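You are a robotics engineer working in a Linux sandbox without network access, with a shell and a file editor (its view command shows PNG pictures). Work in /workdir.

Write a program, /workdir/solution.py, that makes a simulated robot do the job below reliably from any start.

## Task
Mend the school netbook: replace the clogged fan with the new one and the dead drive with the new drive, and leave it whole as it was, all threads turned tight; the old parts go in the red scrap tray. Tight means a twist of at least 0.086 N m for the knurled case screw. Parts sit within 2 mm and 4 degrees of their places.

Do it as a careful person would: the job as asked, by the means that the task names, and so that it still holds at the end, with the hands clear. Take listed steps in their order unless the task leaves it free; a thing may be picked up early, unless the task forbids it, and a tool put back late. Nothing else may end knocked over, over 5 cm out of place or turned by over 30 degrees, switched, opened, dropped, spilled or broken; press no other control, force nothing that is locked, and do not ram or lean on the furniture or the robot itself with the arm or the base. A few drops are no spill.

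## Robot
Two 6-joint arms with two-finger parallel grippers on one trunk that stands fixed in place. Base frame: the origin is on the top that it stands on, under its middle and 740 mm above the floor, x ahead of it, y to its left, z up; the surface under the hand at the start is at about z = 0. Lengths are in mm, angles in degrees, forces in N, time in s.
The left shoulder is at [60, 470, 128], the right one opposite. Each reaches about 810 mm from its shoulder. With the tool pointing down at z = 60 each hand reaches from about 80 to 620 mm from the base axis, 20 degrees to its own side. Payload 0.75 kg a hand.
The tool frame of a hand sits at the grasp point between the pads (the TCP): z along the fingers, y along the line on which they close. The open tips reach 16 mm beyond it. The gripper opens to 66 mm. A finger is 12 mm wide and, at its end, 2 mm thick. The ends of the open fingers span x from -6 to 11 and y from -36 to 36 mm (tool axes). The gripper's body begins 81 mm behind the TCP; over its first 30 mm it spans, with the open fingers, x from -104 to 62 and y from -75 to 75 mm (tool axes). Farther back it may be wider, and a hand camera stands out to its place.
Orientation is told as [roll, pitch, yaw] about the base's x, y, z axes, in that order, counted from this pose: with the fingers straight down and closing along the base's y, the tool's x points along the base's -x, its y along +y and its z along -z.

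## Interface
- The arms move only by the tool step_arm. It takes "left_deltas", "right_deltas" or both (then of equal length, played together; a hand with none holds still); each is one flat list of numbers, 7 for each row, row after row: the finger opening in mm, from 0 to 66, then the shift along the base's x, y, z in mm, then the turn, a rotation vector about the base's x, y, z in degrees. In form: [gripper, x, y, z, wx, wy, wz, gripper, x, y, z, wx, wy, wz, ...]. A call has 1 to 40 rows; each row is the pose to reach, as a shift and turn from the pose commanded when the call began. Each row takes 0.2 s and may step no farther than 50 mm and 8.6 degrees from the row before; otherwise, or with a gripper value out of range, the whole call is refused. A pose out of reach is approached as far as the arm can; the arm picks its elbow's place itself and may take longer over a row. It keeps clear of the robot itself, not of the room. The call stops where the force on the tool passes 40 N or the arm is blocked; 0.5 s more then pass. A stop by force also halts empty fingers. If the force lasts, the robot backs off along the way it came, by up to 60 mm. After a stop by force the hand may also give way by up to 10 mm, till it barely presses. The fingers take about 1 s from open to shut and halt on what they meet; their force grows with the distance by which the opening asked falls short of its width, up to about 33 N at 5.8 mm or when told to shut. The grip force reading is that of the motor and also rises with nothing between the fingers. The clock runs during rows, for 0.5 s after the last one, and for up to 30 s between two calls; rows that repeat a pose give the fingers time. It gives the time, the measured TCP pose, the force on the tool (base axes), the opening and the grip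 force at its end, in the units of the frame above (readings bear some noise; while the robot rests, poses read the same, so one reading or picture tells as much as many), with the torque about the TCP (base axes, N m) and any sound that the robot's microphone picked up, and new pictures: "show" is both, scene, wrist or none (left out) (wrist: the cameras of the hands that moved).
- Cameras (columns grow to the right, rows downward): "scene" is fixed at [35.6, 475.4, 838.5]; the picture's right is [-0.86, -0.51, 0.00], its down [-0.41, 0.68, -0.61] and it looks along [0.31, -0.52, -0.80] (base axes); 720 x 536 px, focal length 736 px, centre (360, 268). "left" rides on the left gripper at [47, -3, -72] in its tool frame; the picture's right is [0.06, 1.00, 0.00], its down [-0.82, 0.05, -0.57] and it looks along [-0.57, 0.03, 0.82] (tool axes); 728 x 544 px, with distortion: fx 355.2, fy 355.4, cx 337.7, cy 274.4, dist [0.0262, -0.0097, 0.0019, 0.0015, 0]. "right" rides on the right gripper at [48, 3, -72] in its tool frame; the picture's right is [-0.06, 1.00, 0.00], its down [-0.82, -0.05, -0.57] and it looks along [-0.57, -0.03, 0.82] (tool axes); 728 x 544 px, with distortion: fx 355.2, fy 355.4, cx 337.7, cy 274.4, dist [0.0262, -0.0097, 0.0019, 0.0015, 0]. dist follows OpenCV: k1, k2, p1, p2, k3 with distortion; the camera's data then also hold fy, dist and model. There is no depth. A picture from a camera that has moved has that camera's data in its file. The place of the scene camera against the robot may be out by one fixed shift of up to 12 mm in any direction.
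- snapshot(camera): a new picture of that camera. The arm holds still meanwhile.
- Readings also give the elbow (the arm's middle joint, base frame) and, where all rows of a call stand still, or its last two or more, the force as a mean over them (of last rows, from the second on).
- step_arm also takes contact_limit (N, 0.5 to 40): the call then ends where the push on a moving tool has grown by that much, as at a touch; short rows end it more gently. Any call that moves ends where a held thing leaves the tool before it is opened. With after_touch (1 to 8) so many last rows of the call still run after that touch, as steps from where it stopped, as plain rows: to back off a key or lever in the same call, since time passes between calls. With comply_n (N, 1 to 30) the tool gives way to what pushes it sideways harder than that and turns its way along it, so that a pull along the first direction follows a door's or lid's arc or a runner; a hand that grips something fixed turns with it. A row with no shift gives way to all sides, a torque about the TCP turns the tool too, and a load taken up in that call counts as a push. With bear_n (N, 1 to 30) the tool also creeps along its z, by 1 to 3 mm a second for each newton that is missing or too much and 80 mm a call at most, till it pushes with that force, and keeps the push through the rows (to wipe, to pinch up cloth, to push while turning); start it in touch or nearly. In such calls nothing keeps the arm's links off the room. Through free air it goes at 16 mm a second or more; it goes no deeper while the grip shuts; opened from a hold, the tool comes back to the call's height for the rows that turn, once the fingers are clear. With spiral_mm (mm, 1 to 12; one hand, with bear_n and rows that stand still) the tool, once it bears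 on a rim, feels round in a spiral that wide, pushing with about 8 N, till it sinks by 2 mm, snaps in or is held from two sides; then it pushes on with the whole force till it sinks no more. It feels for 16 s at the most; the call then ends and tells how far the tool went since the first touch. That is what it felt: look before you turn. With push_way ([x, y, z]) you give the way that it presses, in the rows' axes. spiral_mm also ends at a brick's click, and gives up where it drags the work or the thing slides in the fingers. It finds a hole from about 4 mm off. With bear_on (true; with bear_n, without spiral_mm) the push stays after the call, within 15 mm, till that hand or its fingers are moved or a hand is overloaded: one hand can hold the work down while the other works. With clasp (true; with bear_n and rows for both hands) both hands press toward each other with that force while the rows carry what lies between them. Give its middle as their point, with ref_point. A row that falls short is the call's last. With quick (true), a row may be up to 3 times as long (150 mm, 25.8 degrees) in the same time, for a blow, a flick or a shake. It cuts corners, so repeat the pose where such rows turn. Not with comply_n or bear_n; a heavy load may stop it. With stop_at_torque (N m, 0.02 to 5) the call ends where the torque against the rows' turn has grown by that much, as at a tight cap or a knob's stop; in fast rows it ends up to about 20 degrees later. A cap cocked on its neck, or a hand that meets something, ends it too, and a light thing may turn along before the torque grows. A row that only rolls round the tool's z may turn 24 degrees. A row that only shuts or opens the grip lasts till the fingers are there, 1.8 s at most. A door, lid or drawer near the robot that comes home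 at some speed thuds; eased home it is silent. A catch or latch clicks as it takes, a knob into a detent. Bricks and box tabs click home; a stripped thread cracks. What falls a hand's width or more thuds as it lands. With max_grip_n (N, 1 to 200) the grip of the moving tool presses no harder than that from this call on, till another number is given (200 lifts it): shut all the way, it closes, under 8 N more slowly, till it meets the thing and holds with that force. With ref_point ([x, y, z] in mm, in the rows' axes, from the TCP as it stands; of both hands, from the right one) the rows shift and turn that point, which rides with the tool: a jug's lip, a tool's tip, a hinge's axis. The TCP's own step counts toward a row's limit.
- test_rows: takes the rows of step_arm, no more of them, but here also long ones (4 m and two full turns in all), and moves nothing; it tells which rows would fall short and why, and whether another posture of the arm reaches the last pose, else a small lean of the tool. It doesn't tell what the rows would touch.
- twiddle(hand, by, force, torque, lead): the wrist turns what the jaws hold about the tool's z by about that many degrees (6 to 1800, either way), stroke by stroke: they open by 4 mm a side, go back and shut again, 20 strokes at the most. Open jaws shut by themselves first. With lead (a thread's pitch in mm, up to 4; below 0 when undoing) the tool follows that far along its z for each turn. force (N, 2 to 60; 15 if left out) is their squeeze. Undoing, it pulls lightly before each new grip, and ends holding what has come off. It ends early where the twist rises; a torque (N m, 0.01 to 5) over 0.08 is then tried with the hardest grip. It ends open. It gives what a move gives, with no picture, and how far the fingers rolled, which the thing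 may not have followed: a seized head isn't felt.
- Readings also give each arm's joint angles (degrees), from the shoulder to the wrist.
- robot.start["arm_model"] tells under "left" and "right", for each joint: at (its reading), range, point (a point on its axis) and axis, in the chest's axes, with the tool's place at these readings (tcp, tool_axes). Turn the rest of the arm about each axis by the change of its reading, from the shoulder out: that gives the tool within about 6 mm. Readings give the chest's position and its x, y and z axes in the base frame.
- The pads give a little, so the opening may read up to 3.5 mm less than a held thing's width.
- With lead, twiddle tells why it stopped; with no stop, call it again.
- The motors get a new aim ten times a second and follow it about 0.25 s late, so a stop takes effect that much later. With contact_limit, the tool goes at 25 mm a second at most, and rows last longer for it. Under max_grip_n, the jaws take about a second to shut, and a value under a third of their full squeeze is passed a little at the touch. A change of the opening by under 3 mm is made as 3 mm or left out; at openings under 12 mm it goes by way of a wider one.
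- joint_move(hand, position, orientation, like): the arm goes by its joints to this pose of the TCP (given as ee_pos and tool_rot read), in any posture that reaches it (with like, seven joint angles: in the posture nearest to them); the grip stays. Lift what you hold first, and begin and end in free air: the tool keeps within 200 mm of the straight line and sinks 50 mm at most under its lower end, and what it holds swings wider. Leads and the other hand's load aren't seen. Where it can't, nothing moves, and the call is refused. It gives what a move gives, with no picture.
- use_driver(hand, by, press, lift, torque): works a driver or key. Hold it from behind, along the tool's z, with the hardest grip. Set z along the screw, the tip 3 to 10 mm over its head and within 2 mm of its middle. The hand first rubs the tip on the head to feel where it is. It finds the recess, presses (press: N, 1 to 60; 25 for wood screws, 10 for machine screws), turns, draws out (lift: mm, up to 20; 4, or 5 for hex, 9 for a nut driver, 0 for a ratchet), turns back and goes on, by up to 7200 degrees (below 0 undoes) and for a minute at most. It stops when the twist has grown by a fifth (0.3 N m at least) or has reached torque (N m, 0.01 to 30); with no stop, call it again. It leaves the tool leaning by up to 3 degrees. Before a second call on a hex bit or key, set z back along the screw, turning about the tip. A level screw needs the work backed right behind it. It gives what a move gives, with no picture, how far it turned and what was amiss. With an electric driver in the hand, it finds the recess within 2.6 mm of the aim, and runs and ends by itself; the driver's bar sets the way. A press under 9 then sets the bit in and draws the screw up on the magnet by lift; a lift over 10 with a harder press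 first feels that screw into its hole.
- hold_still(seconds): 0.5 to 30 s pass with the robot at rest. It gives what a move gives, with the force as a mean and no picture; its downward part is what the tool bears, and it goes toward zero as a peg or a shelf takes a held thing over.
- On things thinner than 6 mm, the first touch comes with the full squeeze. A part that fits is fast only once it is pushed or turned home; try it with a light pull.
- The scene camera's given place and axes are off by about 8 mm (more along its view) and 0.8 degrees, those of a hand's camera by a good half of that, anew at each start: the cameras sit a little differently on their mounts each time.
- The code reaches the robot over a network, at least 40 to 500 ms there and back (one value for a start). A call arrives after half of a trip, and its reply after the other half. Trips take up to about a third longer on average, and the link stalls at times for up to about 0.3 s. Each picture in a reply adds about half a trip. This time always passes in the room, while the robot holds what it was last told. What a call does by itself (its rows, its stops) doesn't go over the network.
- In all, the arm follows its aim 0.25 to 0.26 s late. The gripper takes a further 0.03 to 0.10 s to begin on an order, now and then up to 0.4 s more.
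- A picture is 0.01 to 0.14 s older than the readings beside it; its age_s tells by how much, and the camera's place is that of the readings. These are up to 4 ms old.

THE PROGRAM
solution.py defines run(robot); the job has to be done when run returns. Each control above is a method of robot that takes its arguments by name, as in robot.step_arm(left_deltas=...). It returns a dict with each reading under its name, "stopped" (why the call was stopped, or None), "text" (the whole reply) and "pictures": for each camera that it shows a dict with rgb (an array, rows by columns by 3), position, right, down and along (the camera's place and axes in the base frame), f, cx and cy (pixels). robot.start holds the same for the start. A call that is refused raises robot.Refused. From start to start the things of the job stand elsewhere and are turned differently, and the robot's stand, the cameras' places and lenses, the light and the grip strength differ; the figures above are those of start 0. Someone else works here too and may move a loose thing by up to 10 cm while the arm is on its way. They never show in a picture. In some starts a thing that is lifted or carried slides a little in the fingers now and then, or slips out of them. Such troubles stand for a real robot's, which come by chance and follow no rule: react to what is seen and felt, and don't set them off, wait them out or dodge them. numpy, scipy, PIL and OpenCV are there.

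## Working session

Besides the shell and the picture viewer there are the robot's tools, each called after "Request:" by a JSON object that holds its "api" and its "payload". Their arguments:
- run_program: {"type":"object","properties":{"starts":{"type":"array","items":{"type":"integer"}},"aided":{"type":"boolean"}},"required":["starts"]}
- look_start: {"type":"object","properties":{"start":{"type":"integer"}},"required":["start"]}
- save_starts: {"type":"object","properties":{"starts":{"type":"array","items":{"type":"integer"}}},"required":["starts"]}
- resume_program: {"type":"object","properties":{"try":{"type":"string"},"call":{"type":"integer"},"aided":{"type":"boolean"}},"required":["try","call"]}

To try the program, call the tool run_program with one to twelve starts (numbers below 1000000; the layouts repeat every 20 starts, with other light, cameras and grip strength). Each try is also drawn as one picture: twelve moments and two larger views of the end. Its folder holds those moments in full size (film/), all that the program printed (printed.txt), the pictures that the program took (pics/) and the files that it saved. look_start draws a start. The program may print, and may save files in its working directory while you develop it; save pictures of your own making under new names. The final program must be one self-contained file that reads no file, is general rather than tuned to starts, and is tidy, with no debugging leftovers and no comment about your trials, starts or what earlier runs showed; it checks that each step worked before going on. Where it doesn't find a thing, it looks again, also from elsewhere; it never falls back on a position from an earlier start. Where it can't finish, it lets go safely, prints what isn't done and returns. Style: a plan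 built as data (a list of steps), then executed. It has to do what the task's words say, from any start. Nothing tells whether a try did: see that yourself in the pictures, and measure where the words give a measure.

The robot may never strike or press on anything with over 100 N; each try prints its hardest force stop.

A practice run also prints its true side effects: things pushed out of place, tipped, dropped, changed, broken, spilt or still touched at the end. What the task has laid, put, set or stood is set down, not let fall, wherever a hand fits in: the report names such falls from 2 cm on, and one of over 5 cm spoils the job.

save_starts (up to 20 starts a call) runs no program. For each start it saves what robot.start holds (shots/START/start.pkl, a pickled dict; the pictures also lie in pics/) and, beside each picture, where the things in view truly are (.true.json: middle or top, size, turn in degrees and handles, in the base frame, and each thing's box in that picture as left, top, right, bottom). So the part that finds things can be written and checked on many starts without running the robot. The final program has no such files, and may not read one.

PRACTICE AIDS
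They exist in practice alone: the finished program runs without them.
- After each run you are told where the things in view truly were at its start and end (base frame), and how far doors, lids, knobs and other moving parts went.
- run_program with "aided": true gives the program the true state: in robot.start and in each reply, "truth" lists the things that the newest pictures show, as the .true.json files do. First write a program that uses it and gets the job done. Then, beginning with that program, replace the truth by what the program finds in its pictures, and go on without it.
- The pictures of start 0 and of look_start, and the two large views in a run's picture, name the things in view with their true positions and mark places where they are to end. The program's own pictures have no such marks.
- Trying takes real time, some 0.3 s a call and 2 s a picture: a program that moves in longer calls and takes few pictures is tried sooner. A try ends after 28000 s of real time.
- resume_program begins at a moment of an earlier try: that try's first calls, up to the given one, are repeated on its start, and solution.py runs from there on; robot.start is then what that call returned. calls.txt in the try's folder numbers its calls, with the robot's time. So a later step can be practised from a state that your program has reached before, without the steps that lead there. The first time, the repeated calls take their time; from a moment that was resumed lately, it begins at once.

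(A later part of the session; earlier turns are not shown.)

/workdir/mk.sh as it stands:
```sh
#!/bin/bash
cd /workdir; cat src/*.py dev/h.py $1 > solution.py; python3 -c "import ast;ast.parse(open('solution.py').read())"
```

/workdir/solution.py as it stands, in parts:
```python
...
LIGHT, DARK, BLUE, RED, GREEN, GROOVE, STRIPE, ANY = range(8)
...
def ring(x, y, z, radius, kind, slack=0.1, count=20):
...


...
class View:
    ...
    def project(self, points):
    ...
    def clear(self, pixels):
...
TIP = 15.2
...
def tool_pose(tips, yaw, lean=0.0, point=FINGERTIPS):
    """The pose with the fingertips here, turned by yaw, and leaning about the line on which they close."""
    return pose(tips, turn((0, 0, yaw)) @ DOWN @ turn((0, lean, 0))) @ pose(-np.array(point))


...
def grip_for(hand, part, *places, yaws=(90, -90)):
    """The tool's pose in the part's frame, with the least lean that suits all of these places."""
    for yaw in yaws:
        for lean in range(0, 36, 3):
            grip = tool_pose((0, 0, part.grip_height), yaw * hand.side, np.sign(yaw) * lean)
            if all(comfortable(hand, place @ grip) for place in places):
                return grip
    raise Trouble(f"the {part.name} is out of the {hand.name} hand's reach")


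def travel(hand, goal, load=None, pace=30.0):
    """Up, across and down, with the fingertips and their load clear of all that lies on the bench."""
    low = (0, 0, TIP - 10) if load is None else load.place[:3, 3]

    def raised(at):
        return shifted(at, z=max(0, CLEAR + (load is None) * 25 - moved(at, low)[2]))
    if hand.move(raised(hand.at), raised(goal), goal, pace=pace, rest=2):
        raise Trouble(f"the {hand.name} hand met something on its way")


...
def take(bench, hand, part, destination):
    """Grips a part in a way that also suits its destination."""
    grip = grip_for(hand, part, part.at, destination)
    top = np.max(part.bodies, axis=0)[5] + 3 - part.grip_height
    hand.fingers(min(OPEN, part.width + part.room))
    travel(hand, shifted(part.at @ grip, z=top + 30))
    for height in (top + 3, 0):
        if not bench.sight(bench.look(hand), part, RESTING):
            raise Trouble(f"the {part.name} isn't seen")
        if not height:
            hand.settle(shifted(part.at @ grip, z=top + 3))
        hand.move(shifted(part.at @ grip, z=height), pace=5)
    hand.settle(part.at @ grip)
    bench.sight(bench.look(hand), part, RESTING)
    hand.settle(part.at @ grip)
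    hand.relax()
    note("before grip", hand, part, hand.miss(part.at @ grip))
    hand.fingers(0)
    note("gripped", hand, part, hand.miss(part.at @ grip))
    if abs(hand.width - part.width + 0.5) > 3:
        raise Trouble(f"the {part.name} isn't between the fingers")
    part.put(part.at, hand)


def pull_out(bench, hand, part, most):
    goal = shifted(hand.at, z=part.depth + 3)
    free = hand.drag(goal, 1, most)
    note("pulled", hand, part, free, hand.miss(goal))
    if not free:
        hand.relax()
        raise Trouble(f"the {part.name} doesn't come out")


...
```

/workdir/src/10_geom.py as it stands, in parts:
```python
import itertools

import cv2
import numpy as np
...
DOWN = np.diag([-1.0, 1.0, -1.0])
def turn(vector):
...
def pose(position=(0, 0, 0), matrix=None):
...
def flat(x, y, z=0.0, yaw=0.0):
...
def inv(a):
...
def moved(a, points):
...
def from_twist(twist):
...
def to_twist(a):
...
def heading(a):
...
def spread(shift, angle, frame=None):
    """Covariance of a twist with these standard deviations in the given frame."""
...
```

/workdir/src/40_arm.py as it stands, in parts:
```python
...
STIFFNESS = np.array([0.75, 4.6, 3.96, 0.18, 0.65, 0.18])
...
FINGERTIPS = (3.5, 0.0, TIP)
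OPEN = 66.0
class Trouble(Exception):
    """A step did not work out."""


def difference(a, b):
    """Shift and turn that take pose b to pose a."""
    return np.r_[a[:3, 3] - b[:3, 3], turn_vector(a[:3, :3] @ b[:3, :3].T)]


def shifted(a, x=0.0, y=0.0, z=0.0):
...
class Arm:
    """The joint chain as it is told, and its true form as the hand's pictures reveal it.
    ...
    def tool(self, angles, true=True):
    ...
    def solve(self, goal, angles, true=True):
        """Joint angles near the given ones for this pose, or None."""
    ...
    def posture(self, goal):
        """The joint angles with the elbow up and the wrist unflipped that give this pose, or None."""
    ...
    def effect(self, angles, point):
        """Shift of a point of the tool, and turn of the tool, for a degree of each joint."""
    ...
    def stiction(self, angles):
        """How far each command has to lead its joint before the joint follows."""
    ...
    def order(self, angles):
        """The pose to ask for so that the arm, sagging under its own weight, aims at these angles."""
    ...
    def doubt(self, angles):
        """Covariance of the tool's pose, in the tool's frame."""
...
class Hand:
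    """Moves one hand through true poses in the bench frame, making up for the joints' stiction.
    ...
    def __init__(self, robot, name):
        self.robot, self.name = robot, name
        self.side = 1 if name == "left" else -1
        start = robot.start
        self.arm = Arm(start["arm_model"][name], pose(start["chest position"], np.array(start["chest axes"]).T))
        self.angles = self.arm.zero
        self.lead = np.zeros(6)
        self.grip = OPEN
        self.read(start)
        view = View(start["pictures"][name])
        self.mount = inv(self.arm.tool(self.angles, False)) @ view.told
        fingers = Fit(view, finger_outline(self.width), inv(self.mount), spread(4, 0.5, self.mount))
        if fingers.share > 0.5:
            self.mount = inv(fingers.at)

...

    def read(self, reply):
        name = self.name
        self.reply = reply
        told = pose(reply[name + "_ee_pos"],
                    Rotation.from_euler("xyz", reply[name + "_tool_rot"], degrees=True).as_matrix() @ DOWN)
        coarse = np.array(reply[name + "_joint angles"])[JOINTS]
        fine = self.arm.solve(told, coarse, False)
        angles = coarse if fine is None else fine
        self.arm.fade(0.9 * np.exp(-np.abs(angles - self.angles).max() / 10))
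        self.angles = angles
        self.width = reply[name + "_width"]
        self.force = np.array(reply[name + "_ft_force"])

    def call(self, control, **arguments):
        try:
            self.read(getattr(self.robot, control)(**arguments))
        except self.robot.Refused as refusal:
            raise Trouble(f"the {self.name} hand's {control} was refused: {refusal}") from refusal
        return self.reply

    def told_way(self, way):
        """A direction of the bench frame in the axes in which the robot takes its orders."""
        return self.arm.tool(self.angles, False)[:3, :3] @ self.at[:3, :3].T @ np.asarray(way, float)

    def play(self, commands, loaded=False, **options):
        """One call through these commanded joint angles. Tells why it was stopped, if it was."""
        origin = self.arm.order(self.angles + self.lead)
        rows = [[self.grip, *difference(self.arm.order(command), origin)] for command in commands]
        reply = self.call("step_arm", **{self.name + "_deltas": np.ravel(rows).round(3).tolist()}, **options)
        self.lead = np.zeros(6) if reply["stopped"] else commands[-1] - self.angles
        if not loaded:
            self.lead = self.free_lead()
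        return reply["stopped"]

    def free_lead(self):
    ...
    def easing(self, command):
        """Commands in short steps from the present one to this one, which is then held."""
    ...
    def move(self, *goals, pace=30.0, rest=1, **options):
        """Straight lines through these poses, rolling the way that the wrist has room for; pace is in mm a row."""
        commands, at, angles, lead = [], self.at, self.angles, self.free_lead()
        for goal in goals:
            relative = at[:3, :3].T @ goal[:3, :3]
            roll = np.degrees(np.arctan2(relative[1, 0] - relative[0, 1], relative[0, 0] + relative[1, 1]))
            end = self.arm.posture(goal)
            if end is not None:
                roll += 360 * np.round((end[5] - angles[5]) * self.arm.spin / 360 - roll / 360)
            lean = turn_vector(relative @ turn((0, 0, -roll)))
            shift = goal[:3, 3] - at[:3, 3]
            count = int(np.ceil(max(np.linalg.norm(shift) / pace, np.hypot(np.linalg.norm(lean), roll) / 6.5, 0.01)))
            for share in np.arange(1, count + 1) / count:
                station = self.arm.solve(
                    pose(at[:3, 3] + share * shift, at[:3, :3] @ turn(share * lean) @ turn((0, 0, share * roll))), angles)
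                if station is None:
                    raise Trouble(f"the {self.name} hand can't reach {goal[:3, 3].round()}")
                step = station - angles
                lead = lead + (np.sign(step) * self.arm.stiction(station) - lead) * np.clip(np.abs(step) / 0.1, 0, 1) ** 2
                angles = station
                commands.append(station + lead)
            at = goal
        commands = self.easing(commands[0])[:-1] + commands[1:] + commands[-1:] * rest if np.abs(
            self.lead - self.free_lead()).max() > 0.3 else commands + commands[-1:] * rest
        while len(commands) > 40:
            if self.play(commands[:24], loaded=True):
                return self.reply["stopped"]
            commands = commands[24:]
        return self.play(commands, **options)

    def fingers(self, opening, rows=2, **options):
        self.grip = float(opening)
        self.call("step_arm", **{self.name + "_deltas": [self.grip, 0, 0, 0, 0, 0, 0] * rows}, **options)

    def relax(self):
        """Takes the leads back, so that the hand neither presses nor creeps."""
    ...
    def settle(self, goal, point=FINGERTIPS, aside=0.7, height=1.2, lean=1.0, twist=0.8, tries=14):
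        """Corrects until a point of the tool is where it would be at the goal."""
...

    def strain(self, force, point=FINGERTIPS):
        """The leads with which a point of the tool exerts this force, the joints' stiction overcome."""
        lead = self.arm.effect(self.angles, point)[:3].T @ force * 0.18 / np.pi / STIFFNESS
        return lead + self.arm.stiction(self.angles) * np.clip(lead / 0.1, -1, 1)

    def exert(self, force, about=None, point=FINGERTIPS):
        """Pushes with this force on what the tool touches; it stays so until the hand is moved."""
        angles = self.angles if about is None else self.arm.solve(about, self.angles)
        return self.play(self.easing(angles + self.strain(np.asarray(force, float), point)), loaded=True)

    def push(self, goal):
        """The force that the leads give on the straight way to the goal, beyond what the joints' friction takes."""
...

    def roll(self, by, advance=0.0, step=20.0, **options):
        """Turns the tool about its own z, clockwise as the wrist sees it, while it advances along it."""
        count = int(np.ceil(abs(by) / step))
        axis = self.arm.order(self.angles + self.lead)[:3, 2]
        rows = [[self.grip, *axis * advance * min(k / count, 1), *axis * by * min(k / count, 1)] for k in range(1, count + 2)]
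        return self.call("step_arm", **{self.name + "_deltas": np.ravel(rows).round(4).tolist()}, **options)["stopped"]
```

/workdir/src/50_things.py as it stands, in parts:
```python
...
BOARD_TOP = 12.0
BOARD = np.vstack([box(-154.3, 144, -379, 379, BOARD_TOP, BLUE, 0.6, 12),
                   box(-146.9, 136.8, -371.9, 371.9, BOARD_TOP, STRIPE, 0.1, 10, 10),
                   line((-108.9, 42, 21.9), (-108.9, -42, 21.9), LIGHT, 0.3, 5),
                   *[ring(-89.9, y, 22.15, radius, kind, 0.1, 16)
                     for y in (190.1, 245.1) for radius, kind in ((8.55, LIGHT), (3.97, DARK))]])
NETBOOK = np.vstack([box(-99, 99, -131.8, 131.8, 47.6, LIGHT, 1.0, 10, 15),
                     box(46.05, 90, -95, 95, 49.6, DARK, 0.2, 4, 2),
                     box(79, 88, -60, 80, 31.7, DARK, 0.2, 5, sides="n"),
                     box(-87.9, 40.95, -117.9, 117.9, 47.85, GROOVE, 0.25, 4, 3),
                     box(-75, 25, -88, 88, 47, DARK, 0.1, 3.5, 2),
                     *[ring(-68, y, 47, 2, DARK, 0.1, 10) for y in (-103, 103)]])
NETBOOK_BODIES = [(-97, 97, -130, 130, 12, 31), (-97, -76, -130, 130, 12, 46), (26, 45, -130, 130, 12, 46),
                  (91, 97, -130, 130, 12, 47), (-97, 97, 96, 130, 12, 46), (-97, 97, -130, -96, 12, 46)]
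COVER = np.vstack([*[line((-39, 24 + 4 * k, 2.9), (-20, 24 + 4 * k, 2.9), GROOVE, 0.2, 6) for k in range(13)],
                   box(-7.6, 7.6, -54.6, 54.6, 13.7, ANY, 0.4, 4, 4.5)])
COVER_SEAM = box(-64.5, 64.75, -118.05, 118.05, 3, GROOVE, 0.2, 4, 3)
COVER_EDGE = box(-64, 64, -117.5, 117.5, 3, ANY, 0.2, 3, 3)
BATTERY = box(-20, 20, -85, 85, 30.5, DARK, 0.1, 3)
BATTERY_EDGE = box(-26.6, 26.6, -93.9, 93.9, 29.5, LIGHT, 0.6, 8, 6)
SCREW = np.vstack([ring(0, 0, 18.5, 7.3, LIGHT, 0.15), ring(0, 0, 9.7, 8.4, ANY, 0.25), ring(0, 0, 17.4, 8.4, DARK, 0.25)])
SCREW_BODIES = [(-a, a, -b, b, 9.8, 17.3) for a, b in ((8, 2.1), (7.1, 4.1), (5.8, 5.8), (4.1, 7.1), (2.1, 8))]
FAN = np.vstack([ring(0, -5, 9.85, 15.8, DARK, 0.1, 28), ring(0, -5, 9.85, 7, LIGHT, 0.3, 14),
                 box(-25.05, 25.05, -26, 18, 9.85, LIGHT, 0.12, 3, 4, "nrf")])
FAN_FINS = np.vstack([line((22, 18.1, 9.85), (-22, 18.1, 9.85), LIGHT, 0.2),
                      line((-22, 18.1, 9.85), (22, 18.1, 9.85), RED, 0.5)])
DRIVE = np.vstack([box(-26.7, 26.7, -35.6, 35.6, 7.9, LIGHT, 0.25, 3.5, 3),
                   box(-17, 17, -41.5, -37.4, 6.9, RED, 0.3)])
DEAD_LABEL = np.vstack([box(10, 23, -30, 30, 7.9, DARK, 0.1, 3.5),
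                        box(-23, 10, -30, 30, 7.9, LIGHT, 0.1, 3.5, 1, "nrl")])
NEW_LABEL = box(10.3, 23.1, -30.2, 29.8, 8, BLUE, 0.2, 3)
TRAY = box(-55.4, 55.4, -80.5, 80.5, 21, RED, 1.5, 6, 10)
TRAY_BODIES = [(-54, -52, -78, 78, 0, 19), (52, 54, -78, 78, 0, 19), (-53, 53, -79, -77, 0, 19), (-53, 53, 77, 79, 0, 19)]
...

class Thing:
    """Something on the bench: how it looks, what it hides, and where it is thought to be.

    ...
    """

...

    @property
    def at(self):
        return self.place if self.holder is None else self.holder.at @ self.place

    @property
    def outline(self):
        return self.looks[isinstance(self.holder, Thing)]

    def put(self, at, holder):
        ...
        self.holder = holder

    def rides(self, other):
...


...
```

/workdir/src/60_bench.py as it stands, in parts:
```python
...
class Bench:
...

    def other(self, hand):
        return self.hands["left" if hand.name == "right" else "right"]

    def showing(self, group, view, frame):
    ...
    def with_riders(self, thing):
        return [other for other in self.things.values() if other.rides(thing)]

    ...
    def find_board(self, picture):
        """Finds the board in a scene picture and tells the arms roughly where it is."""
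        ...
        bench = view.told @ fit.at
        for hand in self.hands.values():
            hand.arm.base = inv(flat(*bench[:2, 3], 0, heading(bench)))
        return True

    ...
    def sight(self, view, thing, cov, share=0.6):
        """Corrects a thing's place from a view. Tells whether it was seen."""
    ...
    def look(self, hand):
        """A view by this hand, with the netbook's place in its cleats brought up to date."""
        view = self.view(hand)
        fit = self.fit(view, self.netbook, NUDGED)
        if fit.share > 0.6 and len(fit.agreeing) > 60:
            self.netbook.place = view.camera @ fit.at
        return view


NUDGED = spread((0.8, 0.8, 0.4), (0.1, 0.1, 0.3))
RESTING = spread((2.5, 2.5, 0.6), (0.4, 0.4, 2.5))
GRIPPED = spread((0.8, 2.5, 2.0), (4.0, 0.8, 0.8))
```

```bash
cd /workdir && python3 - <<'E'
p='src/40_arm.py'; s=open(p).read()
s=s.replace("""        commands = self.easing(commands[0])[:-1] + commands[1:] + commands[-1:] * rest if np.abs(
            self.lead - self.free_lead()).max() > 0.3 else commands + commands[-1:] * rest
""","""        if np.abs(self.lead - self.free_lead()).max() > 0.3:
            commands[:1] = self.easing(commands[0])[:-1]
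        commands += commands[-1:] * rest
""")
s=s.replace("""        self.grip = OPEN
        self.read(start)""","""        self.grip = OPEN
        self.load = None
        self.read(start)""")
s=s.replace("""    def read(self, reply):
        name = self.name
""","""    @property
    def wrist(self):
        \"\"\"How far the last joint has rolled the tool, clockwise.\"\"\"
        return self.angles[5] * self.arm.spin

    def read(self, reply):
        name = self.name
""")
s=s.replace("""        self.width = reply[name + "_width"]
        self.force = np.array(reply[name + "_ft_force"])
""","""        self.width = reply[name + "_width"]
""")
s=s.replace("""    def call(self, control, **arguments):
        try:
            self.read(getattr(self.robot, control)(**arguments))
        except self.robot.Refused as refusal:
            raise Trouble(f"the {self.name} hand's {control} was refused: {refusal}") from refusal
        return self.reply
""","""    def step(self, rows, **options):
        \"\"\"One call of the robot. Tells why it was stopped, if it was.\"\"\"
        try:
            self.read(self.robot.step_arm(**{self.name + "_deltas": np.ravel(rows).round(4).tolist()}, **options))
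        except self.robot.Refused as refusal:
            raise Trouble(f"a move of the {self.name} hand was refused: {refusal}") from refusal
        stopped = self.reply["stopped"]
        if stopped:
            self.lead = np.zeros(6)
        if self.load and (self.width < self.load.width - 5 or "left the tool" in (stopped or "")):
            raise Dropped(self)
        return stopped
""")
s=s.replace("""        \"\"\"One call through these commanded joint angles. Tells why it was stopped, if it was.\"\"\"
        origin = self.arm.order(self.angles + self.lead)
        rows = [[self.grip, *difference(self.arm.order(command), origin)] for command in commands]
        reply = self.call("step_arm", **{self.name + "_deltas": np.ravel(rows).round(3).tolist()}, **options)
        self.lead = np.zeros(6) if reply["stopped"] else commands[-1] - self.angles
        if not loaded:
            self.lead = self.free_lead()
        return reply["stopped"]
""","""        \"\"\"One call through these commanded joint angles.\"\"\"
        origin = self.arm.order(self.angles + self.lead)
        stopped = self.step([[self.grip, *difference(self.arm.order(command), origin)] for command in commands], **options)
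        if not stopped:
            self.lead = commands[-1] - self.angles
        if not loaded:
            self.lead = self.free_lead()
        return stopped
""")
s=s.replace("""    def fingers(self, opening, rows=2, **options):
        self.grip = float(opening)
        self.call("step_arm", **{self.name + "_deltas": [self.grip, 0, 0, 0, 0, 0, 0] * rows}, **options)
""","""    def fingers(self, opening):
        self.grip = float(opening)
        self.step([[self.grip, 0, 0, 0, 0, 0, 0]] * 2)
""")
s=s[:s.index("    def roll(self")]+'''    def roll(self, by, advance=0.0, pace=22.0, regrip=None, **options):
        """Turns the tool clockwise about its own z while it advances along it; pace is in degrees a row.

        With regrip, the fingers are shut for the turn, then open that wide and turn back.
        """
        count = int(abs(by) / pace) + 1
        shares = np.arange(count + 1) / count
        axis = self.arm.order(self.angles + self.lead)[:3, 2]
        rows = [[0 if regrip else self.grip, *axis * advance * share, *axis * by * share] for share in [*shares, 1]]
        if regrip:
            rows += [[regrip, *axis * advance, *axis * by * share] for share in [*shares[::-1], 0]]
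        return self.step(rows, **options)
'''
s=s.replace('''    """A step did not work out."""
''','''    """A step did not work out."""


class Dropped(Trouble):
    def __init__(self, hand):
        super().__init__(f"the {hand.load.name} slipped out of the {hand.name} hand")
        self.hand = hand
''')
s=s.replace('''    def told_way(self, way):
        """A direction of the bench frame in the axes in which the robot takes its orders."""
        return self.arm.tool(self.angles, False)[:3, :3] @ self.at[:3, :3].T @ np.asarray(way, float)

''','')
s=s.replace('''    def exert(self, force, about=None, point=FINGERTIPS):
        """Pushes with this force on what the tool touches; it stays so until the hand is moved."""
        angles = self.angles if about is None else self.arm.solve(about, self.angles)
        return self.play(self.easing(angles + self.strain(np.asarray(force, float), point)), loaded=True)
''','''    def exert(self, force):
        """Pushes with this force on what the fingertips touch; it stays so until the hand is moved."""
        lead = self.arm.effect(self.angles, FINGERTIPS)[:3].T @ force * 0.18 / np.pi / STIFFNESS
        lead += self.arm.stiction(self.angles) * np.clip(lead / 0.1, -1, 1)
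        return self.play(self.easing(self.angles + lead), loaded=True)
''')
a=s.index("    def strain("); b=s.index("    def exert(")
s=s[:a]+s[b:]
open(p,'w').write(s)

p='src/50_things.py'; s=open(p).read()
a=s.index("SCREW = np.vstack"); b=s.index("FAN = np.vstack")
s=s[:a]+"""SCREW = np.vstack([ring(0, 0, 18.3, 7.35, LIGHT, 0.15), ring(0, 0, 17.3, 8.88, DARK, 0.25),
                   ring(0, 0, 8.5, 8.73, ANY, 0.25)])
SCREW_BODIES = [(-a, a, -b, b, 8.6, 17.2) for a, b in ((8.3, 2.2), (7.4, 4.3), (6.1, 6.1), (4.3, 7.4), (2.2, 8.3))]
"""+s[b:]
s=s[:s.index("class Thing:")]+'''Site = namedtuple("Site", "base place depth play push pull")
Site.__doc__ = """A place for a part, in the frame of a base thing: how deep the part sinks into it and how far off
it may lie there (mm), and how hard it is pushed in and pulled out at the most (N)."""
SITES = {
    "battery bay": Site("netbook", flat(62.5, 0, 32), 18, 1.8, 20, 35),
    "cover recess": Site("netbook", flat(-23.5, 0, 47), 3, 1.8, 8, 8),
    "fan pocket": Site("netbook", flat(-25, 50, 36), 6, 1.8, 7, 10),
    "drive pocket": Site("netbook", flat(-25, -34.85, 36), 6, 1.8, 7, 10),
    "left hole": Site("netbook", flat(-68, 103, 46.8), 3.2, 2, 4, 5),
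    "right hole": Site("netbook", flat(-68, -103, 46.8), 3.2, 2, 4, 5),
    "near holder": Site("board", flat(-89.9, 190.1, 14.8), 7.3, 2.5, 4, 8),
    "far holder": Site("board", flat(-89.9, 245.1, 14.8), 7.3, 2.5, 4, 8),
    "fan pedestal": Site("board", flat(65, -200, 20), 0, 10, 3, 10),
    "drive pedestal": Site("board", flat(65, -301.7, 20), 0, 10, 3, 10),
    "tray's left half": Site("tray", flat(0, 42, 4), 0, 10, 3, 10),
    "tray's right half": Site("tray", flat(0, -30, 4), 0, 10, 3, 10),
    "board's free corner": Site("board", flat(-68, -265, BOARD_TOP), 0, 10, 3, 10),
    "table": Site("robot", flat(117, -170, 0, 20), 0, 10, 3, 15),
}
THREAD, PITCH = 4.8, 0.8


class Thing:
    """Something on the bench: how it looks, what it hides, and where it is thought to be.

    Its place is given in the frame of its holder, which is a hand, another thing or, if None, the bench.
    """

    def __init__(self, name, outline, bodies, place, seated=None, loose=None):
        self.name, self.bodies, self.place, self.holder = name, bodies, place, None
        self.looks = [outline if extra is None else np.vstack([outline, extra]) for extra in (loose, seated)]

    @property
    def at(self):
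        return self.place if self.holder is None else self.holder.at @ self.place

    @property
    def outline(self):
        return self.looks[self.holder is not None and self.holder.name == "netbook"]

    def put(self, at, holder):
        self.place = at if holder is None else inv(holder.at) @ at
        self.holder = holder


class Part(Thing):
    """A thing that the hands move. It is gripped across its x at some height, with some room for the open fingers."""

    def __init__(self, name, outline, bodies, site, width, room, grip_height, **looks):
        super().__init__(name, outline, bodies, SITES[site].place, **looks)
        self.site, self.width, self.grip_height = SITES[site], width, grip_height
        self.opening = min(OPEN, width + room)
        self.height = np.max(bodies, axis=0)[5]


def things():
    fan = dict(bodies=[(-25, 25, -26, 25, 0, 6)], width=50, room=8, grip_height=1.8)
    drive = dict(bodies=[(-26, 26, -35, 35, 0, 6.5)], width=54, room=8, grip_height=1.8)
    found = {thing.name: thing for thing in [
        Thing("robot", np.zeros((0, 8)), [], np.eye(4)),
        Thing("board", BOARD, [], np.eye(4)),
        Thing("netbook", NETBOOK, NETBOOK_BODIES, np.eye(4)),
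        Thing("tray", TRAY, TRAY_BODIES, flat(45, 260, BOARD_TOP)),
        Part("cover", COVER, [(-65.5, 65.5, -119, 119, -0.5, 2.6), (-7, 7, -54, 54, 0, 13)], "cover recess",
             16, 20, 4.8, seated=COVER_SEAM, loose=COVER_EDGE),
        Part("battery", BATTERY, [(-28, 29, -96, 96, 17, 28.5), (-15, 26, -93, 93, 0, 18)], "battery bay",
             54, 12, 20, loose=BATTERY_EDGE),
        Part("left screw", SCREW, SCREW_BODIES, "left hole", 17, 13, 10.8),
        Part("right screw", SCREW, SCREW_BODIES, "right hole", 17, 13, 10.8),
        Part("clogged fan", FAN, site="fan pocket", **fan),
        Part("dead drive", np.vstack([DRIVE, DEAD_LABEL]), site="drive pocket", **drive),
        Part("new fan", np.vstack([FAN, FAN_FINS]), site="fan pedestal", **fan),
        Part("new drive", np.vstack([DRIVE, NEW_LABEL]), site="drive pedestal", **drive)]}
    for part in found.values():
        if isinstance(part, Part) and part.site.base == "netbook":
            part.holder = found["netbook"]
    for name in ("left screw", "right screw"):
        found[name].place = shifted(found[name].place, z=-THREAD)
    return found
'''
open(p,'w').write(s)
p='src/10_geom.py'; s=open(p).read()
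s=s.replace("import itertools\n","import itertools\nfrom collections import namedtuple\n")
open(p,'w').write(s)

p='src/60_bench.py'; s=open(p).read()
s=s.replace("return [other for other in self.things.values() if other.rides(thing)]","return [other for other in self.things.values() if thing in (other, other.holder)]")
s=s.replace("""    def other(self, hand):
        return self.hands["left" if hand.name == "right" else "right"]
""","""    def where(self, site):
        return self.things[site.base].at @ site.place
""")
s=s.replace("""        for hand in self.hands.values():
            hand.arm.base = inv(flat(*bench[:2, 3], 0, heading(bench)))
""","""        self.things["robot"].place = inv(flat(*bench[:2, 3], 0, heading(bench)))
        for hand in self.hands.values():
            hand.arm.base = self.things["robot"].place
""")
s=s.replace("NUDGED = spread((0.8, 0.8, 0.4), (0.1, 0.1, 0.3))","NUDGED = spread((0.6, 0.6, 0.001), (0.001, 0.001, 0.25))")
s=s.replace("""        fit = self.fit(view, self.netbook, NUDGED)
        if fit.share > 0.6 and len(fit.agreeing) > 60:
""","""        fit = self.fit(view, self.netbook, NUDGED)
        if fit.share > 0.6 and len(fit.agreeing) > 60 and hand.load is not self.things["cover"]:
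""")
s=s.replace("GRIPPED = spread((0.8, 2.5, 2.0), (4.0, 0.8, 0.8))","GRIPPED = spread((0.3, 1.0, 0.6), (0.5, 0.3, 0.25))\nSLID = spread((0.3, 2.5, 3.0), (4.0, 0.4, 0.25))\nLET_GO = spread((2, 2, 1.5), 1.5)")
open(p,'w').write(s)
E
cat > src/70_handling.py <<'E'


# ---------------------------------------------------------------- handling

CLEAR = 72.0
REST = {"left": (-40, 290, 150), "right": (-40, -290, 150)}


def tool_pose(tips, yaw, lean=0.0, point=FINGERTIPS):
    """The pose with the fingertips here, turned by yaw, and leaning about the line on which they close."""
    return pose(tips, turn((0, 0, yaw)) @ DOWN @ turn((0, lean, 0))) @ pose(-np.array(point))


def comfortable(hand, goal):
    angles = hand.arm.posture(goal)
    return (angles is not None and angles[2] > 42 and abs(angles[5]) < 166
            and hand.arm.posture(shifted(goal, z=60)) is not None)


def grip_for(hand, part, *places):
    """The tool's pose in the part's frame, with the least lean that suits all of these places."""
    for yaw in (90, -90):
        for lean in range(0, 34, 3):
            grip = tool_pose((0, 0, part.grip_height), yaw * hand.side, np.sign(yaw) * lean)
            if all(comfortable(hand, place @ grip) for place in places):
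                return grip
    raise Trouble(f"the {part.name} is out of the {hand.name} hand's reach")


def travel(hand, goal):
    """Up, across and down, with the fingertips and their load clear of all that lies on the bench."""
    low, level = (hand.load.place[:3, 3], CLEAR) if hand.load else ((0, 0, TIP), CLEAR + 15)

    def raised(at):
        return shifted(at, z=max(0, level - moved(at, low)[2]))
    if hand.move(raised(hand.at), raised(goal), goal, pace=15 if hand.load else 30, rest=2):
        raise Trouble(f"the {hand.name} hand met something on its way")


def retire(bench, hand):
    travel(hand, tool_pose(REST[hand.name], 0))


def spot(bench, hand, part):
    if not bench.sight(bench.look(hand), part, RESTING):
        raise Trouble(f"the {part.name} isn't seen")


def take(bench, hand, part, site):
    """Grips a part in a way that also suits the site that it is meant for."""
    if "screw" in part.name:
        part.put(flat(*part.at[:3, 3]), part.holder)
    grip = grip_for(hand, part, part.at, bench.where(site))
    above = part.height + 4 - part.grip_height
    hand.fingers(part.opening)
    travel(hand, shifted(part.at @ grip, z=above + 30))
    spot(bench, hand, part)
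    hand.move(shifted(part.at @ grip, z=above + 2), pace=6)
    spot(bench, hand, part)
    hand.settle(shifted(part.at @ grip, z=above), aside=1, height=2)
    hand.move(part.at @ grip, pace=4)
    spot(bench, hand, part)
    hand.settle(part.at @ grip, height=0.9)
    hand.relax()
    miss = hand.miss(part.at @ grip)
    if np.abs(miss).max() > 2.5:
        raise Trouble(f"the fingers don't get round the {part.name}")
    hand.fingers(0)
    if abs(hand.width - part.width + 0.5) > 2.5:
        hand.fingers(part.opening)
        raise Trouble(f"the {part.name} isn't between the fingers")
    lies = to_twist(inv(grip) @ pose() @ np.eye(4))
    askew = to_twist(grip @ inv(hand.at) @ part.at)
    part.place = inv(grip) @ from_twist(askew * (0, 1, 1, 1, 0, 0))
    part.holder, hand.load = hand, part
    note("gripped", hand, part, miss, askew)


def lift_out(bench, hand, part):
    """Draws the gripped part straight up, out of its site."""
    goal = part.at
    if "screw" in part.name:
        hand.move(shifted(goal @ flat(0, 0, 0, 15), z=1) @ inv(part.place))
        goal = goal @ flat(0, 0, 0, 15)
    goal = shifted(goal, z=max(part.site.depth + 3, 9)) @ inv(part.place)
    free = hand.drag(goal, 1, part.site.pull)
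    note("lifted", hand, part, free, hand.miss(goal))
    if not free:
        hand.move(shifted(bench.where(part.site), z=0) @ inv(part.place), pace=3)
        let_go(bench, hand, part, part.site)
        raise Trouble(f"the {part.name} doesn't come out")
    inspect(bench, hand, part, GRIPPED)


def inspect(bench, hand, part, cov=None):
    """Sees how the part lies in the fingers. With no spread given, it only looks whether the part has slid."""
    view, before = bench.look(hand), part.place
    fit = bench.fit(view, part, SLID)
    points = part.outline[:, :3]
    pixels = [view.project(moved(at, points)) for at in (inv(hand.mount) @ part.place, fit.at)]
    shift = np.linalg.norm(pixels[0] - pixels[1], axis=1)[view.clear(pixels[0])].mean()
    if shift < 3 and cov is not None:
        fit = bench.fit(view, part, cov)
    if fit.share > 0.55 and (shift > 1.3 or cov is not None):
        part.place = hand.mount @ fit.at
    note("in hand", hand, part, round(fit.share, 2), round(shift, 1), to_twist(inv(before) @ part.place))


def fetch(bench, hand, part, site):
    if hand.load is not part:
        take(bench, hand, part, site)
        lift_out(bench, hand, part)


def bring(bench, hand, part, site):
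    """Carries the part to just over a site."""
    travel(hand, shifted(bench.where(site), z=site.depth + 14) @ inv(part.place))
    inspect(bench, hand, part)


def sink(hand, part, place, site):
    """Lowers the part straight on to a place. Tells by how much it stays above it."""
    goal, origin, snug = place @ inv(part.place), part.place[:3, 3], site.depth > 0
    hand.move(shifted(goal, z=site.depth + 5), pace=5)
    hand.settle(shifted(goal, z=site.depth + 3), origin, *((0.5, 1.2, 0.7, 0.5) if snug else (2, 2, 1, 2)))
    hand.drag(shifted(goal, z=-1.5), -1, site.push, 2.5, origin)
    note("down", hand, part, hand.miss(goal, origin))
    return -hand.miss(goal, origin)[2]


def let_go(bench, hand, part, site):
    """Opens the fingers, rises, and sees where the part has come to lie."""
    hand.relax()
    part.put(part.at, bench.netbook if site.base == "netbook" else None)
    part.site, hand.load = site, None
    hand.fingers(part.opening)
    hand.move(shifted(hand.at, z=part.height + 14), pace=5)
    part.put(bench.where(site), part.holder)
    seen = bench.sight(bench.look(hand), part, LET_GO)
    off = to_twist(inv(bench.where(site)) @ part.at)
    note("let go", hand, part, seen, off)
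    if not seen or np.hypot(*off[:2]) > site.play or off[2] > 2.5 or np.linalg.norm(off[3:5]) > 3:
        raise Trouble(f"the {part.name} doesn't lie as it should")


def transfer(bench, hand, part, site):
    """Takes a part to a site."""
    fetch(bench, hand, part, site)
    bring(bench, hand, part, site)
    if sink(hand, part, bench.where(site), site) > (1.8 if site.depth else 3):
        hand.relax()
        raise Trouble(f"the {part.name} doesn't go down")
    let_go(bench, hand, part, site)


def start_screw(bench, hand, screw, site):
    """Stands a screw in its hole. A touch on the cover beside the hole tells how deep it goes in."""
    fetch(bench, hand, screw, site)
    bring(bench, hand, screw, site)
    beside = Site(site.base, shifted(site.place, 8, 0, site.depth), 0, 10, 3, 0)
    screw.put(shifted(screw.at, z=-sink(hand, screw, bench.where(beside), beside)), hand)
    hand.move(shifted(hand.at, z=6), pace=3)
    inspect(bench, hand, screw)
    if sink(hand, screw, bench.where(site), site) > 1.4:
        hand.relax()
        raise Trouble(f"the {screw.name} misses its hole")
    let_go(bench, hand, screw, site)


def hold_down(bench, hand):
    """Leans the shut fingers on the cover, so that the netbook stays down while the battery is pulled."""
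    place = bench.netbook.at @ tool_pose((22, 85 * hand.side, 50), 90 * hand.side, 24)
    hand.fingers(0)
    travel(hand, shifted(place, y=20 * hand.side, z=45))
    bench.look(hand)
    hand.move(shifted(place, z=8), pace=8)
    hand.settle(shifted(place, z=5), aside=1.5, height=2, lean=2, twist=3)
    hand.drag(shifted(place, z=-2), -1, 3)
    if hand.exert(np.array([0, 0, -18])) or np.abs(hand.miss(place)[:3]).max() > 6:
        raise Trouble("the netbook isn't held down")
    note("holding", hand, None, hand.miss(place))


def let_up(bench, hand):
    hand.relax()
    hand.move(shifted(hand.at, z=15), shifted(hand.at, y=60 * hand.side, z=50), pace=12)
    retire(bench, hand)


# ---------------------------------------------------------------- the screws

SWING = 160.0
ON_AXIS = (0, 0, TIP)


def over_screw(hand, screw, wrist):
    """The upright pose on a screw's head with the wrist at this angle."""
    goal = tool_pose(moved(screw.at, (0, 0, screw.grip_height)), 0, 0, ON_AXIS)
    return goal @ flat(0, 0, 0, wrist - hand.arm.spin * hand.arm.posture(goal)[5])


def centre_on(bench, hand, screw, wrist, aside=0.9):
    """Brings the open fingers round a screw's head."""
    if abs(hand.wrist - wrist) > 6:
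        hand.roll(wrist - hand.wrist)
    bench.look(hand)
    goal = over_screw(hand, screw, wrist)
    miss = hand.miss(goal, ON_AXIS)
    if np.hypot(*miss[:2]) > aside or abs(miss[2]) > 1.3 or np.hypot(*miss[3:5]) > 1:
        hand.settle(goal, ON_AXIS, height=1, lean=0.8, twist=5)
        hand.relax()
    note("on screw", hand, screw, miss)
    if np.abs(hand.miss(goal, ON_AXIS)[:3]).max() > 2.5:
        raise Trouble(f"the fingers don't get round the {screw.name}")


def reach_screw(bench, hand, screw, wrist):
    hand.fingers(screw.opening)
    travel(hand, shifted(over_screw(hand, screw, wrist), z=40))
    for height in (14, 0):
        view = bench.look(hand)
        if bench.fit(view, screw, RESTING).share < 0.5:
            raise Trouble(f"the {screw.name} isn't seen")
        hand.move(shifted(over_screw(hand, screw, wrist), z=height), pace=6)


def set_rise(screw, rise):
    """Notes how far the screw stands out of its thread."""
    screw.place = shifted(screw.site.place, z=np.clip(rise, 0, THREAD) - THREAD)


def rise_of(screw):
    return screw.place[2, 3] - screw.site.place[2, 3] + THREAD


def undo(bench, hand, screw):
    """Turns a screw out of its thread, and a turn more."""
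    rise, lead = rise_of(screw), 2 * SWING / 360 * PITCH
    reach_screw(bench, hand, screw, SWING)
    while rise < THREAD + 0.7:
        centre_on(bench, hand, screw, SWING)
        if hand.roll(-2 * SWING, -lead * (rise < THREAD - lead), regrip=screw.opening):
            hand.fingers(screw.opening)
            raise Trouble(f"the fingers came off the {screw.name}")
        rise += lead
        set_rise(screw, rise)
    hand.move(shifted(hand.at, z=25), pace=6)


def drive_home(bench, hand, screw):
    """Turns a screw in until it resists."""
    lead = 2 * SWING / 360 * PITCH
    for _ in range(12):
        centre_on(bench, hand, screw, -SWING)
        stopped = hand.roll(2 * SWING, min(lead, rise_of(screw)), regrip=screw.opening, stop_at_torque=0.1)
        set_rise(screw, rise_of(screw) - ((hand.wrist + SWING) / 360 * PITCH if stopped else lead))
        if stopped:
            hand.fingers(screw.opening)
            if "torque" in stopped and rise_of(screw) < 1:
                return
    raise Trouble(f"the {screw.name} doesn't run home")


def twist(bench, hand, screw, by, torque):
    """A slow, short turn with a fresh grip. Tells whether it met this torque."""
    centre_on(bench, hand, screw, -SWING + 20, 0.7)
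    hand.fingers(0)
    gripped = abs(hand.width - screw.width + 0.5) < 2.5
    before = hand.wrist
    stopped = hand.roll(by, pace=2, stop_at_torque=torque)
    note("twisted", hand, screw, torque, round(hand.wrist - before, 1), bool(stopped))
    hand.fingers(screw.opening)
    return gripped and "torque" in (stopped or "")


def tighten(bench, hand, screw):
    """Drives a screw home and turns on till the pads slip on its head; then proves the torque."""
    set_rise(screw, rise_of(screw))
    reach_screw(bench, hand, screw, -SWING)
    drive_home(bench, hand, screw)
    set_rise(screw, 0)
    for _ in range(3):
        twist(bench, hand, screw, 24, 0.22)
    if not twist(bench, hand, screw, 12, 0.12):
        raise Trouble(f"the {screw.name} isn't tight")
    hand.move(shifted(hand.at, z=25), pace=6)
E
sed -i '/lies = to_twist/d' src/70_handling.py
cat > src/80_plan.py <<'E'


# ---------------------------------------------------------------- the job

def survey(bench):
    """Finds the board, and lets each hand learn from a few pictures where it truly is."""
    if not bench.find_board(bench.robot.snapshot(camera="scene")["pictures"]["scene"]):
        raise Trouble("the board isn't seen")
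    for hand in bench.hands.values():
        fixes = [bench.view(hand).fixed]
        for goal in (tool_pose((-60, 130 * hand.side, 140), 40 * hand.side, 10), tool_pose(REST[hand.name], 0)):
            travel(hand, goal)
            fixes.append(bench.look(hand).fixed)
        if sum(fixes) < 2:
            raise Trouble(f"the {hand.name} hand doesn't see the board")


PLAN = [
    ("find the work", survey),
    ("hold the netbook down", hold_down, "left"),
    ("pull the battery", fetch, "right", "battery", "table"),
    ("let the netbook go", let_up, "left"),
    ("lay the battery aside", transfer, "right", "battery", "table"),
    ("undo the right screw", undo, "right", "right screw"),
    ("clear the right hand", retire, "right"),
    ("undo the left screw", undo, "left", "left screw"),
    ("stand the left screw in a holder", transfer, "left", "left screw", "far holder"),
    ("stand the right screw in a holder", transfer, "left", "right screw", "near holder"),
    ("clear the left hand", retire, "left"),
    ("lay the cover aside", transfer, "right", "cover", "board's free corner"),
    ("scrap the clogged fan", transfer, "left", "clogged fan", "tray's left half"),
    ("fit the new fan", transfer, "right", "new fan", "fan pocket"),
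    ("clear the right hand", retire, "right"),
    ("scrap the dead drive", transfer, "left", "dead drive", "tray's right half"),
    ("fit the new drive", transfer, "right", "new drive", "drive pocket"),
    ("put the cover on", transfer, "right", "cover", "cover recess"),
    ("clear the right hand", retire, "right"),
    ("start the right screw", start_screw, "left", "right screw", "right hole"),
    ("start the left screw", start_screw, "left", "left screw", "left hole"),
    ("tighten the left screw", tighten, "left", "left screw"),
    ("clear the left hand", retire, "left"),
    ("tighten the right screw", tighten, "right", "right screw"),
    ("put the battery in", transfer, "right", "battery", "battery bay"),
    ("clear the right hand", retire, "right"),
]
ATTEMPTS = 4


def perform(bench, text, action, *names):
    """One step of the plan, tried again where it goes wrong. Tells whether it is done."""
    known = {**bench.hands, **bench.things, **SITES}
    for _ in range(ATTEMPTS):
        try:
            action(bench, *(known[name] for name in names))
            return True
        except Dropped as trouble:
            print(f"{text}: {trouble}")
            hand = trouble.hand
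            part, hand.load = hand.load, None
            part.put(part.at, None)
            return False
        except Trouble as trouble:
            print(f"{text}: {trouble}")
    return False


def run(robot):
    bench = Bench(robot)
    for number, step in enumerate(PLAN):
        if not perform(bench, *step):
            print("Not done:", "; ".join(text for text, *_ in PLAN[number:]))
            return
    print("The netbook is mended.")
E
cat > dev/h.py <<'E'


import pickle, time, os, copy, sys
np.set_printoptions(precision=1,suppress=True,linewidth=190,floatmode='fixed')
OUT=open('notes.txt','w',buffering=1)
def say(*w): print(*w,file=OUT)
class Rec:
    def __init__(s,r): s.r=r; s.start=r.start; s.Refused=r.Refused; s.log=[('start',{},r.start)]; s.n0=0; s.last=r.start; s.truth={}; s.grab(r.start)
    def grab(s,rep):
        if 't' in rep and 'left_ee_pos' in rep: s.last=rep
        s.screws=[t for t in rep.get('truth',[]) if 'screw' in t['name']]
        for t in rep.get('truth',[]):
            if 'centre' in t:
                old=s.truth.get(t['name'])
                if old and t['name'] in('new fan','new drive','red scrap tray') and np.linalg.norm(np.subtract(old['centre'],t['centre']))>6 and BENCH and all(h.load is None or h.load.name!=t['name'] for h in BENCH.hands.values()): say(f'   MOVED [{s.n}]',t['name'],old['centre'],old['yaw'],'->',t['centre'],t['yaw'],t['tilt'])
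                s.truth[t['name']]=t
    def __getattr__(s,n):
        def f(**kw):
            rep=getattr(s.r,n)(**kw); s.log.append((n,kw,{a:b for a,b in rep.items() if a!='pictures'})); s.grab(rep)
            if rep.get('heard') or rep.get('stopped'): say(f'   !! [{s.n}]',rep.get('heard'),(rep.get('stopped') or '')[:90])
            return rep
        return f
    @property
    def n(s): return s.n0+len(s.log)-1
REC=None; SHOTS=[]; BENCH=None
TN={'cover':'service cover','battery':'long-life battery','netbook':'school netbook','tray':'red scrap tray'}
def truth(p):
    t=REC.truth.get(TN.get(p.name,p.name)); b=REC.truth.get('blue work board')
    if not b: return ''
    o=np.array([b['centre'][0]+5,b['centre'][1],0])
    if 'screw' in p.name: t=min(REC.screws,key=lambda t:np.linalg.norm(t['centre']-o-p.at[:3,3]),default=None)
    return '' if not t else f"T{(t['centre']-o).astype(int).tolist()}y{t['yaw']+90:.0f}t{t['tilt']}".replace(', ',',')
def note(tag,hand=None,part=None,*rest):
    w=[f'[{REC.n}]',tag]
    if hand: w+=[hand.name[0].upper()+str(hand.width)]
    if part: w+=[part.name,to_twist(part.at),truth(part)]
    say(*w,*rest)
_view=Bench.view
def view(s,hand,picture=None):
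    picture=picture or s.robot.snapshot(camera=hand.name)['pictures'][hand.name]
    before=hand.at
    v=_view(s,hand,picture); d=np.linalg.norm(hand.at[:3,3]-before[:3,3])
    if not v.fixed: say(f'   no fix #{len(SHOTS)}')
    elif d>1.5: say(f'   jump #{len(SHOTS)} {d:.1f}')
    p=dict(picture); p['rgb']=cv2.imencode('.jpg',np.asarray(p['rgb']),[1,95])[1]
    SHOTS.append(dict(pic=p,cam=v.camera,h=hand.name,tag=str(REC.n),tool=hand.at,mount=hand.mount,width=hand.width,things={k:t.at for k,t in s.things.items()},holders={k:t.holder and t.holder.name for k,t in s.things.items()},doubt=hand.arm.doubt(hand.angles),hands={k:h.at for k,h in s.hands.items()}))
    return v
Bench.view=view
_drag=Hand.drag; _play=Hand.play
def drag(s,goal,way,most,*a,**k):
    tr=[]
    def play(c,**o):
        r=_play(s,c,**o); m=s.miss(goal); tr.append(f'{m[2]:.1f}/{s.push(shifted(goal,z=100*way)):.0f}' +(f'({m[0]:.1f},{m[1]:.1f})' if VERB else '')); return r
    s.play=play
    try: return _drag(s,goal,way,most,*a,**k)
    finally: del s.play; say('     drag',*tr)
Hand.drag=drag; VERB=False
def checkpoint(b,name):
    r=b.robot; b.robot=None
    for h in b.hands.values(): h.robot=None; h.reply={k:v for k,v in h.reply.items() if k!='pictures'}
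    def plain(o):
        if isinstance(o,(Thing,Hand)): return ('ref',o.name)
        if isinstance(o,Site): return ('site',tuple(o))
        return o
    d=dict(n=REC.n,truth=REC.truth,hands={k:{a:(v.__dict__ if a=='arm' else plain(v)) for a,v in h.__dict__.items()} for k,h in b.hands.items()},
      things={k:{a:plain(v) for a,v in t.__dict__.items() if a not in('looks','bodies','width','grip_height','opening','height')} for k,t in b.things.items()},extra={k:v for k,v in b.__dict__.items() if k not in('robot','hands','things','netbook')})
    os.makedirs('cp',exist_ok=True); pickle.dump(d,open(f'cp/{name}.pkl','wb')); b.robot=r
    for h in b.hands.values(): h.robot=r
def restore(path):
    d=pickle.load(open(path,'rb')); b=Bench.__new__(Bench); b.robot=REC; REC.n0=d['n']; REC.truth={**d['truth'],**REC.truth}
    b.hands={k:Hand.__new__(Hand) for k in d['hands']}; b.things=things(); b.netbook=b.things['netbook']; b.__dict__.update(d['extra']); known={**b.things,**b.hands}
    def full(v):
        if isinstance(v,tuple) and len(v)==2 and isinstance(v[0],str): return known[v[1]] if v[0]=='ref' else Site(*v[1])
        return v
    for k,v in d['hands'].items():
        h=b.hands[k]; h.__dict__.update({a:full(x) for a,x in v.items()}); h.arm=Arm.__new__(Arm); h.arm.__dict__.update(v['arm']); h.robot=REC; h.reply=REC.start
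    for k,v in d['things'].items(): b.things[k].__dict__.update({a:full(x) for a,x in v.items()})
    return b
def begin(robot,path=None):
    global REC,BENCH
    REC=Rec(robot); BENCH=restore('/workdir/runs/'+path) if path else Bench(REC); return BENCH
def end():
    pickle.dump(SHOTS,open('shots.pkl','wb')); pickle.dump([(n,k,{a:b for a,b in r.items() if a!='pictures'}) for n,k,r in REC.log],open('log.pkl','wb'))
_perform=perform; _print=print
def print(*w,**k):
    _print(*w,**k)
    if 'file' not in k: _print('>>',*w,file=OUT)
STEP=[0]
def perform(b,*step):
    checkpoint(b,STEP[0]); say(f'== {STEP[0]} {step[0]} call {REC.n} t={REC.last["t"]}'); STEP[0]+=1
    return _perform(b,*step)
_run=run; _Bench=Bench; RESUME=None
def run(robot):
    global Bench,PLAN
    b=begin(robot,RESUME and f'{RESUME[0]}/cp/{RESUME[1]}.pkl')
    if RESUME: STEP[0]=RESUME[1]; PLAN=PLAN[RESUME[1]:RESUME[2] if len(RESUME)>2 else None]
    class Bench(_Bench):
        def __new__(c,r): return b
    try: _run(REC)
    finally: end()
E
echo "" > dev/none.py; ./mk.sh dev/none.py; python3 -m pyflakes solution.py 2>/dev/null | head; df -h /workdir | tail -1; du -sh runs
```

```text
/dev/vda        252G  3.0G   79G   4% /
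1.4G	runs
```

Request:
{"api": "run_program", "payload": {"starts": [3,0], "aided": true}}

```text
start 3: the program ran to its end; ended at 581 s after 334 calls; force stops 0; side effects: none; picture: runs/022_start3/film.png
truly, at the start (base frame, mm): new fan middle [410.0, -245.0, 25.0], turned -90.0 degrees; new drive middle [410.0, -350.0, 24.0], turned -90.0 degrees; service cover middle [321.0, -45.0, 54.0], turned -90.0 degrees; knurled case screw middle [277.0, 58.0, 52.0], turned -90.0 degrees; knurled case screw middle [277.0, -148.0, 52.0], turned -90.0 degrees; long-life battery middle [407.0, -45.0, 47.0], turned -90.0 degrees; clogged fan middle [320.0, 5.0, 41.0], turned -90.0 degrees; scrap tray top [390.0, 215.0, 16.0], turned -90.0 degrees; red scrap tray middle [390.0, 215.0, 23.0], turned -90.0 degrees; school netbook middle [345.0, -45.0, 33.0], turned -90.0 degrees; blue work board middle [340.0, -45.0, 11.0], turned -90.0 degrees; netbook leaflet middle [610.0, -70.0, 133.0], turned -90.0 degrees
truly, at the end (base frame, mm): new fan middle [320.0, 6.0, 41.0], turned -90.0 degrees; new drive middle [410.0, -350.0, 24.0], turned -90.0 degrees; service cover middle [275.0, -310.0, 19.0], turned -90.0 degrees; knurled case screw middle [255.0, 144.0, 24.0], turned -72.0 degrees; long-life battery middle [101.0, -169.0, 15.0], turned -69.0 degrees; clogged fan middle [390.0, 257.0, 21.0], turned -90.0 degrees; dead drive middle [320.0, -82.0, 40.0], turned -90.0 degrees; scrap tray top [390.0, 215.0, 16.0], turned -90.0 degrees; school netbook middle [345.0, -44.0, 33.0], turned -90.0 degrees; blue work board middle [340.0, -45.0, 11.0], turned -90.0 degrees; netbook leaflet middle [610.0, -70.0, 133.0], turned -90.0 degrees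; red scrap tray middle [390.0, 215.0, 23.0], turned -90.0 degrees
scrap the dead drive: the dead drive slipped out of the left hand
Not done: scrap the dead drive; fit the new drive; put the cover on; clear the right hand; start the right screw; start the left screw; tighten the left screw; clear the left hand; tighten the right screw; put the battery in; clear the right hand

start 0: the program ran to its end; ended at 116 s after 82 calls; force stops 4, the hardest at 40 N; side effects: nbk battery is still touched; picture: runs/022_start0/film.png
truly, at the start (base frame, mm): new fan middle [410.0, -195.0, 25.0], turned -90.0 degrees; new drive middle [410.0, -300.0, 24.0], turned -90.0 degrees; service cover middle [322.0, 5.0, 54.0], turned -90.0 degrees; knurled case screw middle [277.0, 108.0, 52.0], turned -90.0 degrees; knurled case screw middle [277.0, -98.0, 52.0], turned -90.0 degrees; long-life battery middle [407.0, 5.0, 47.0], turned -90.0 degrees; clogged fan middle [320.0, 55.0, 41.0], turned -90.0 degrees; scrap tray top [390.0, 265.0, 16.0], turned -90.0 degrees; school netbook middle [345.0, 5.0, 33.0], turned -90.0 degrees; blue work board middle [340.0, 5.0, 11.0], turned -90.0 degrees; red scrap tray middle [390.0, 265.0, 23.0], turned -90.0 degrees; netbook leaflet middle [604.0, 41.0, 133.0], turned -90.0 degrees
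truly, at the end (base frame, mm): new fan middle [410.0, -195.0, 25.0], turned -90.0 degrees; new drive middle [410.0, -300.0, 24.0], turned -90.0 degrees; service cover middle [321.0, 6.0, 54.0], turned -90.0 degrees; knurled case screw middle [276.0, 109.0, 52.0], turned -90.0 degrees; knurled case screw middle [276.0, -97.0, 52.0], turned -90.0 degrees; long-life battery middle [137.0, -184.0, 21.0], turned -69.0 degrees; clogged fan middle [319.0, 56.0, 41.0], turned -90.0 degrees; red scrap tray middle [390.0, 265.0, 23.0], turned -90.0 degrees; blue work board middle [340.0, 5.0, 11.0], turned -90.0 degrees; school netbook middle [344.0, 6.0, 33.0], turned -90.0 degrees; netbook leaflet middle [604.0, 41.0, 133.0], turned -90.0 degrees
lay the battery aside: the battery doesn't go down
lay the battery aside: the battery doesn't go down
lay the battery aside: the battery doesn't go down
lay the battery aside: the battery doesn't go down
Not done: lay the battery aside; undo the right screw; clear the right hand; undo the left screw; stand the left screw in a holder; stand the right screw in a holder; clear the left hand; lay the cover aside; scrap the clogged fan; fit the new fan; clear the right hand; scrap the dead drive; fit the new drive; put the cover on; clear the right hand; start the right screw; start the left screw; tighten the left screw; clear the left hand; tighten the right screw; put the battery in; clear the right hand
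```

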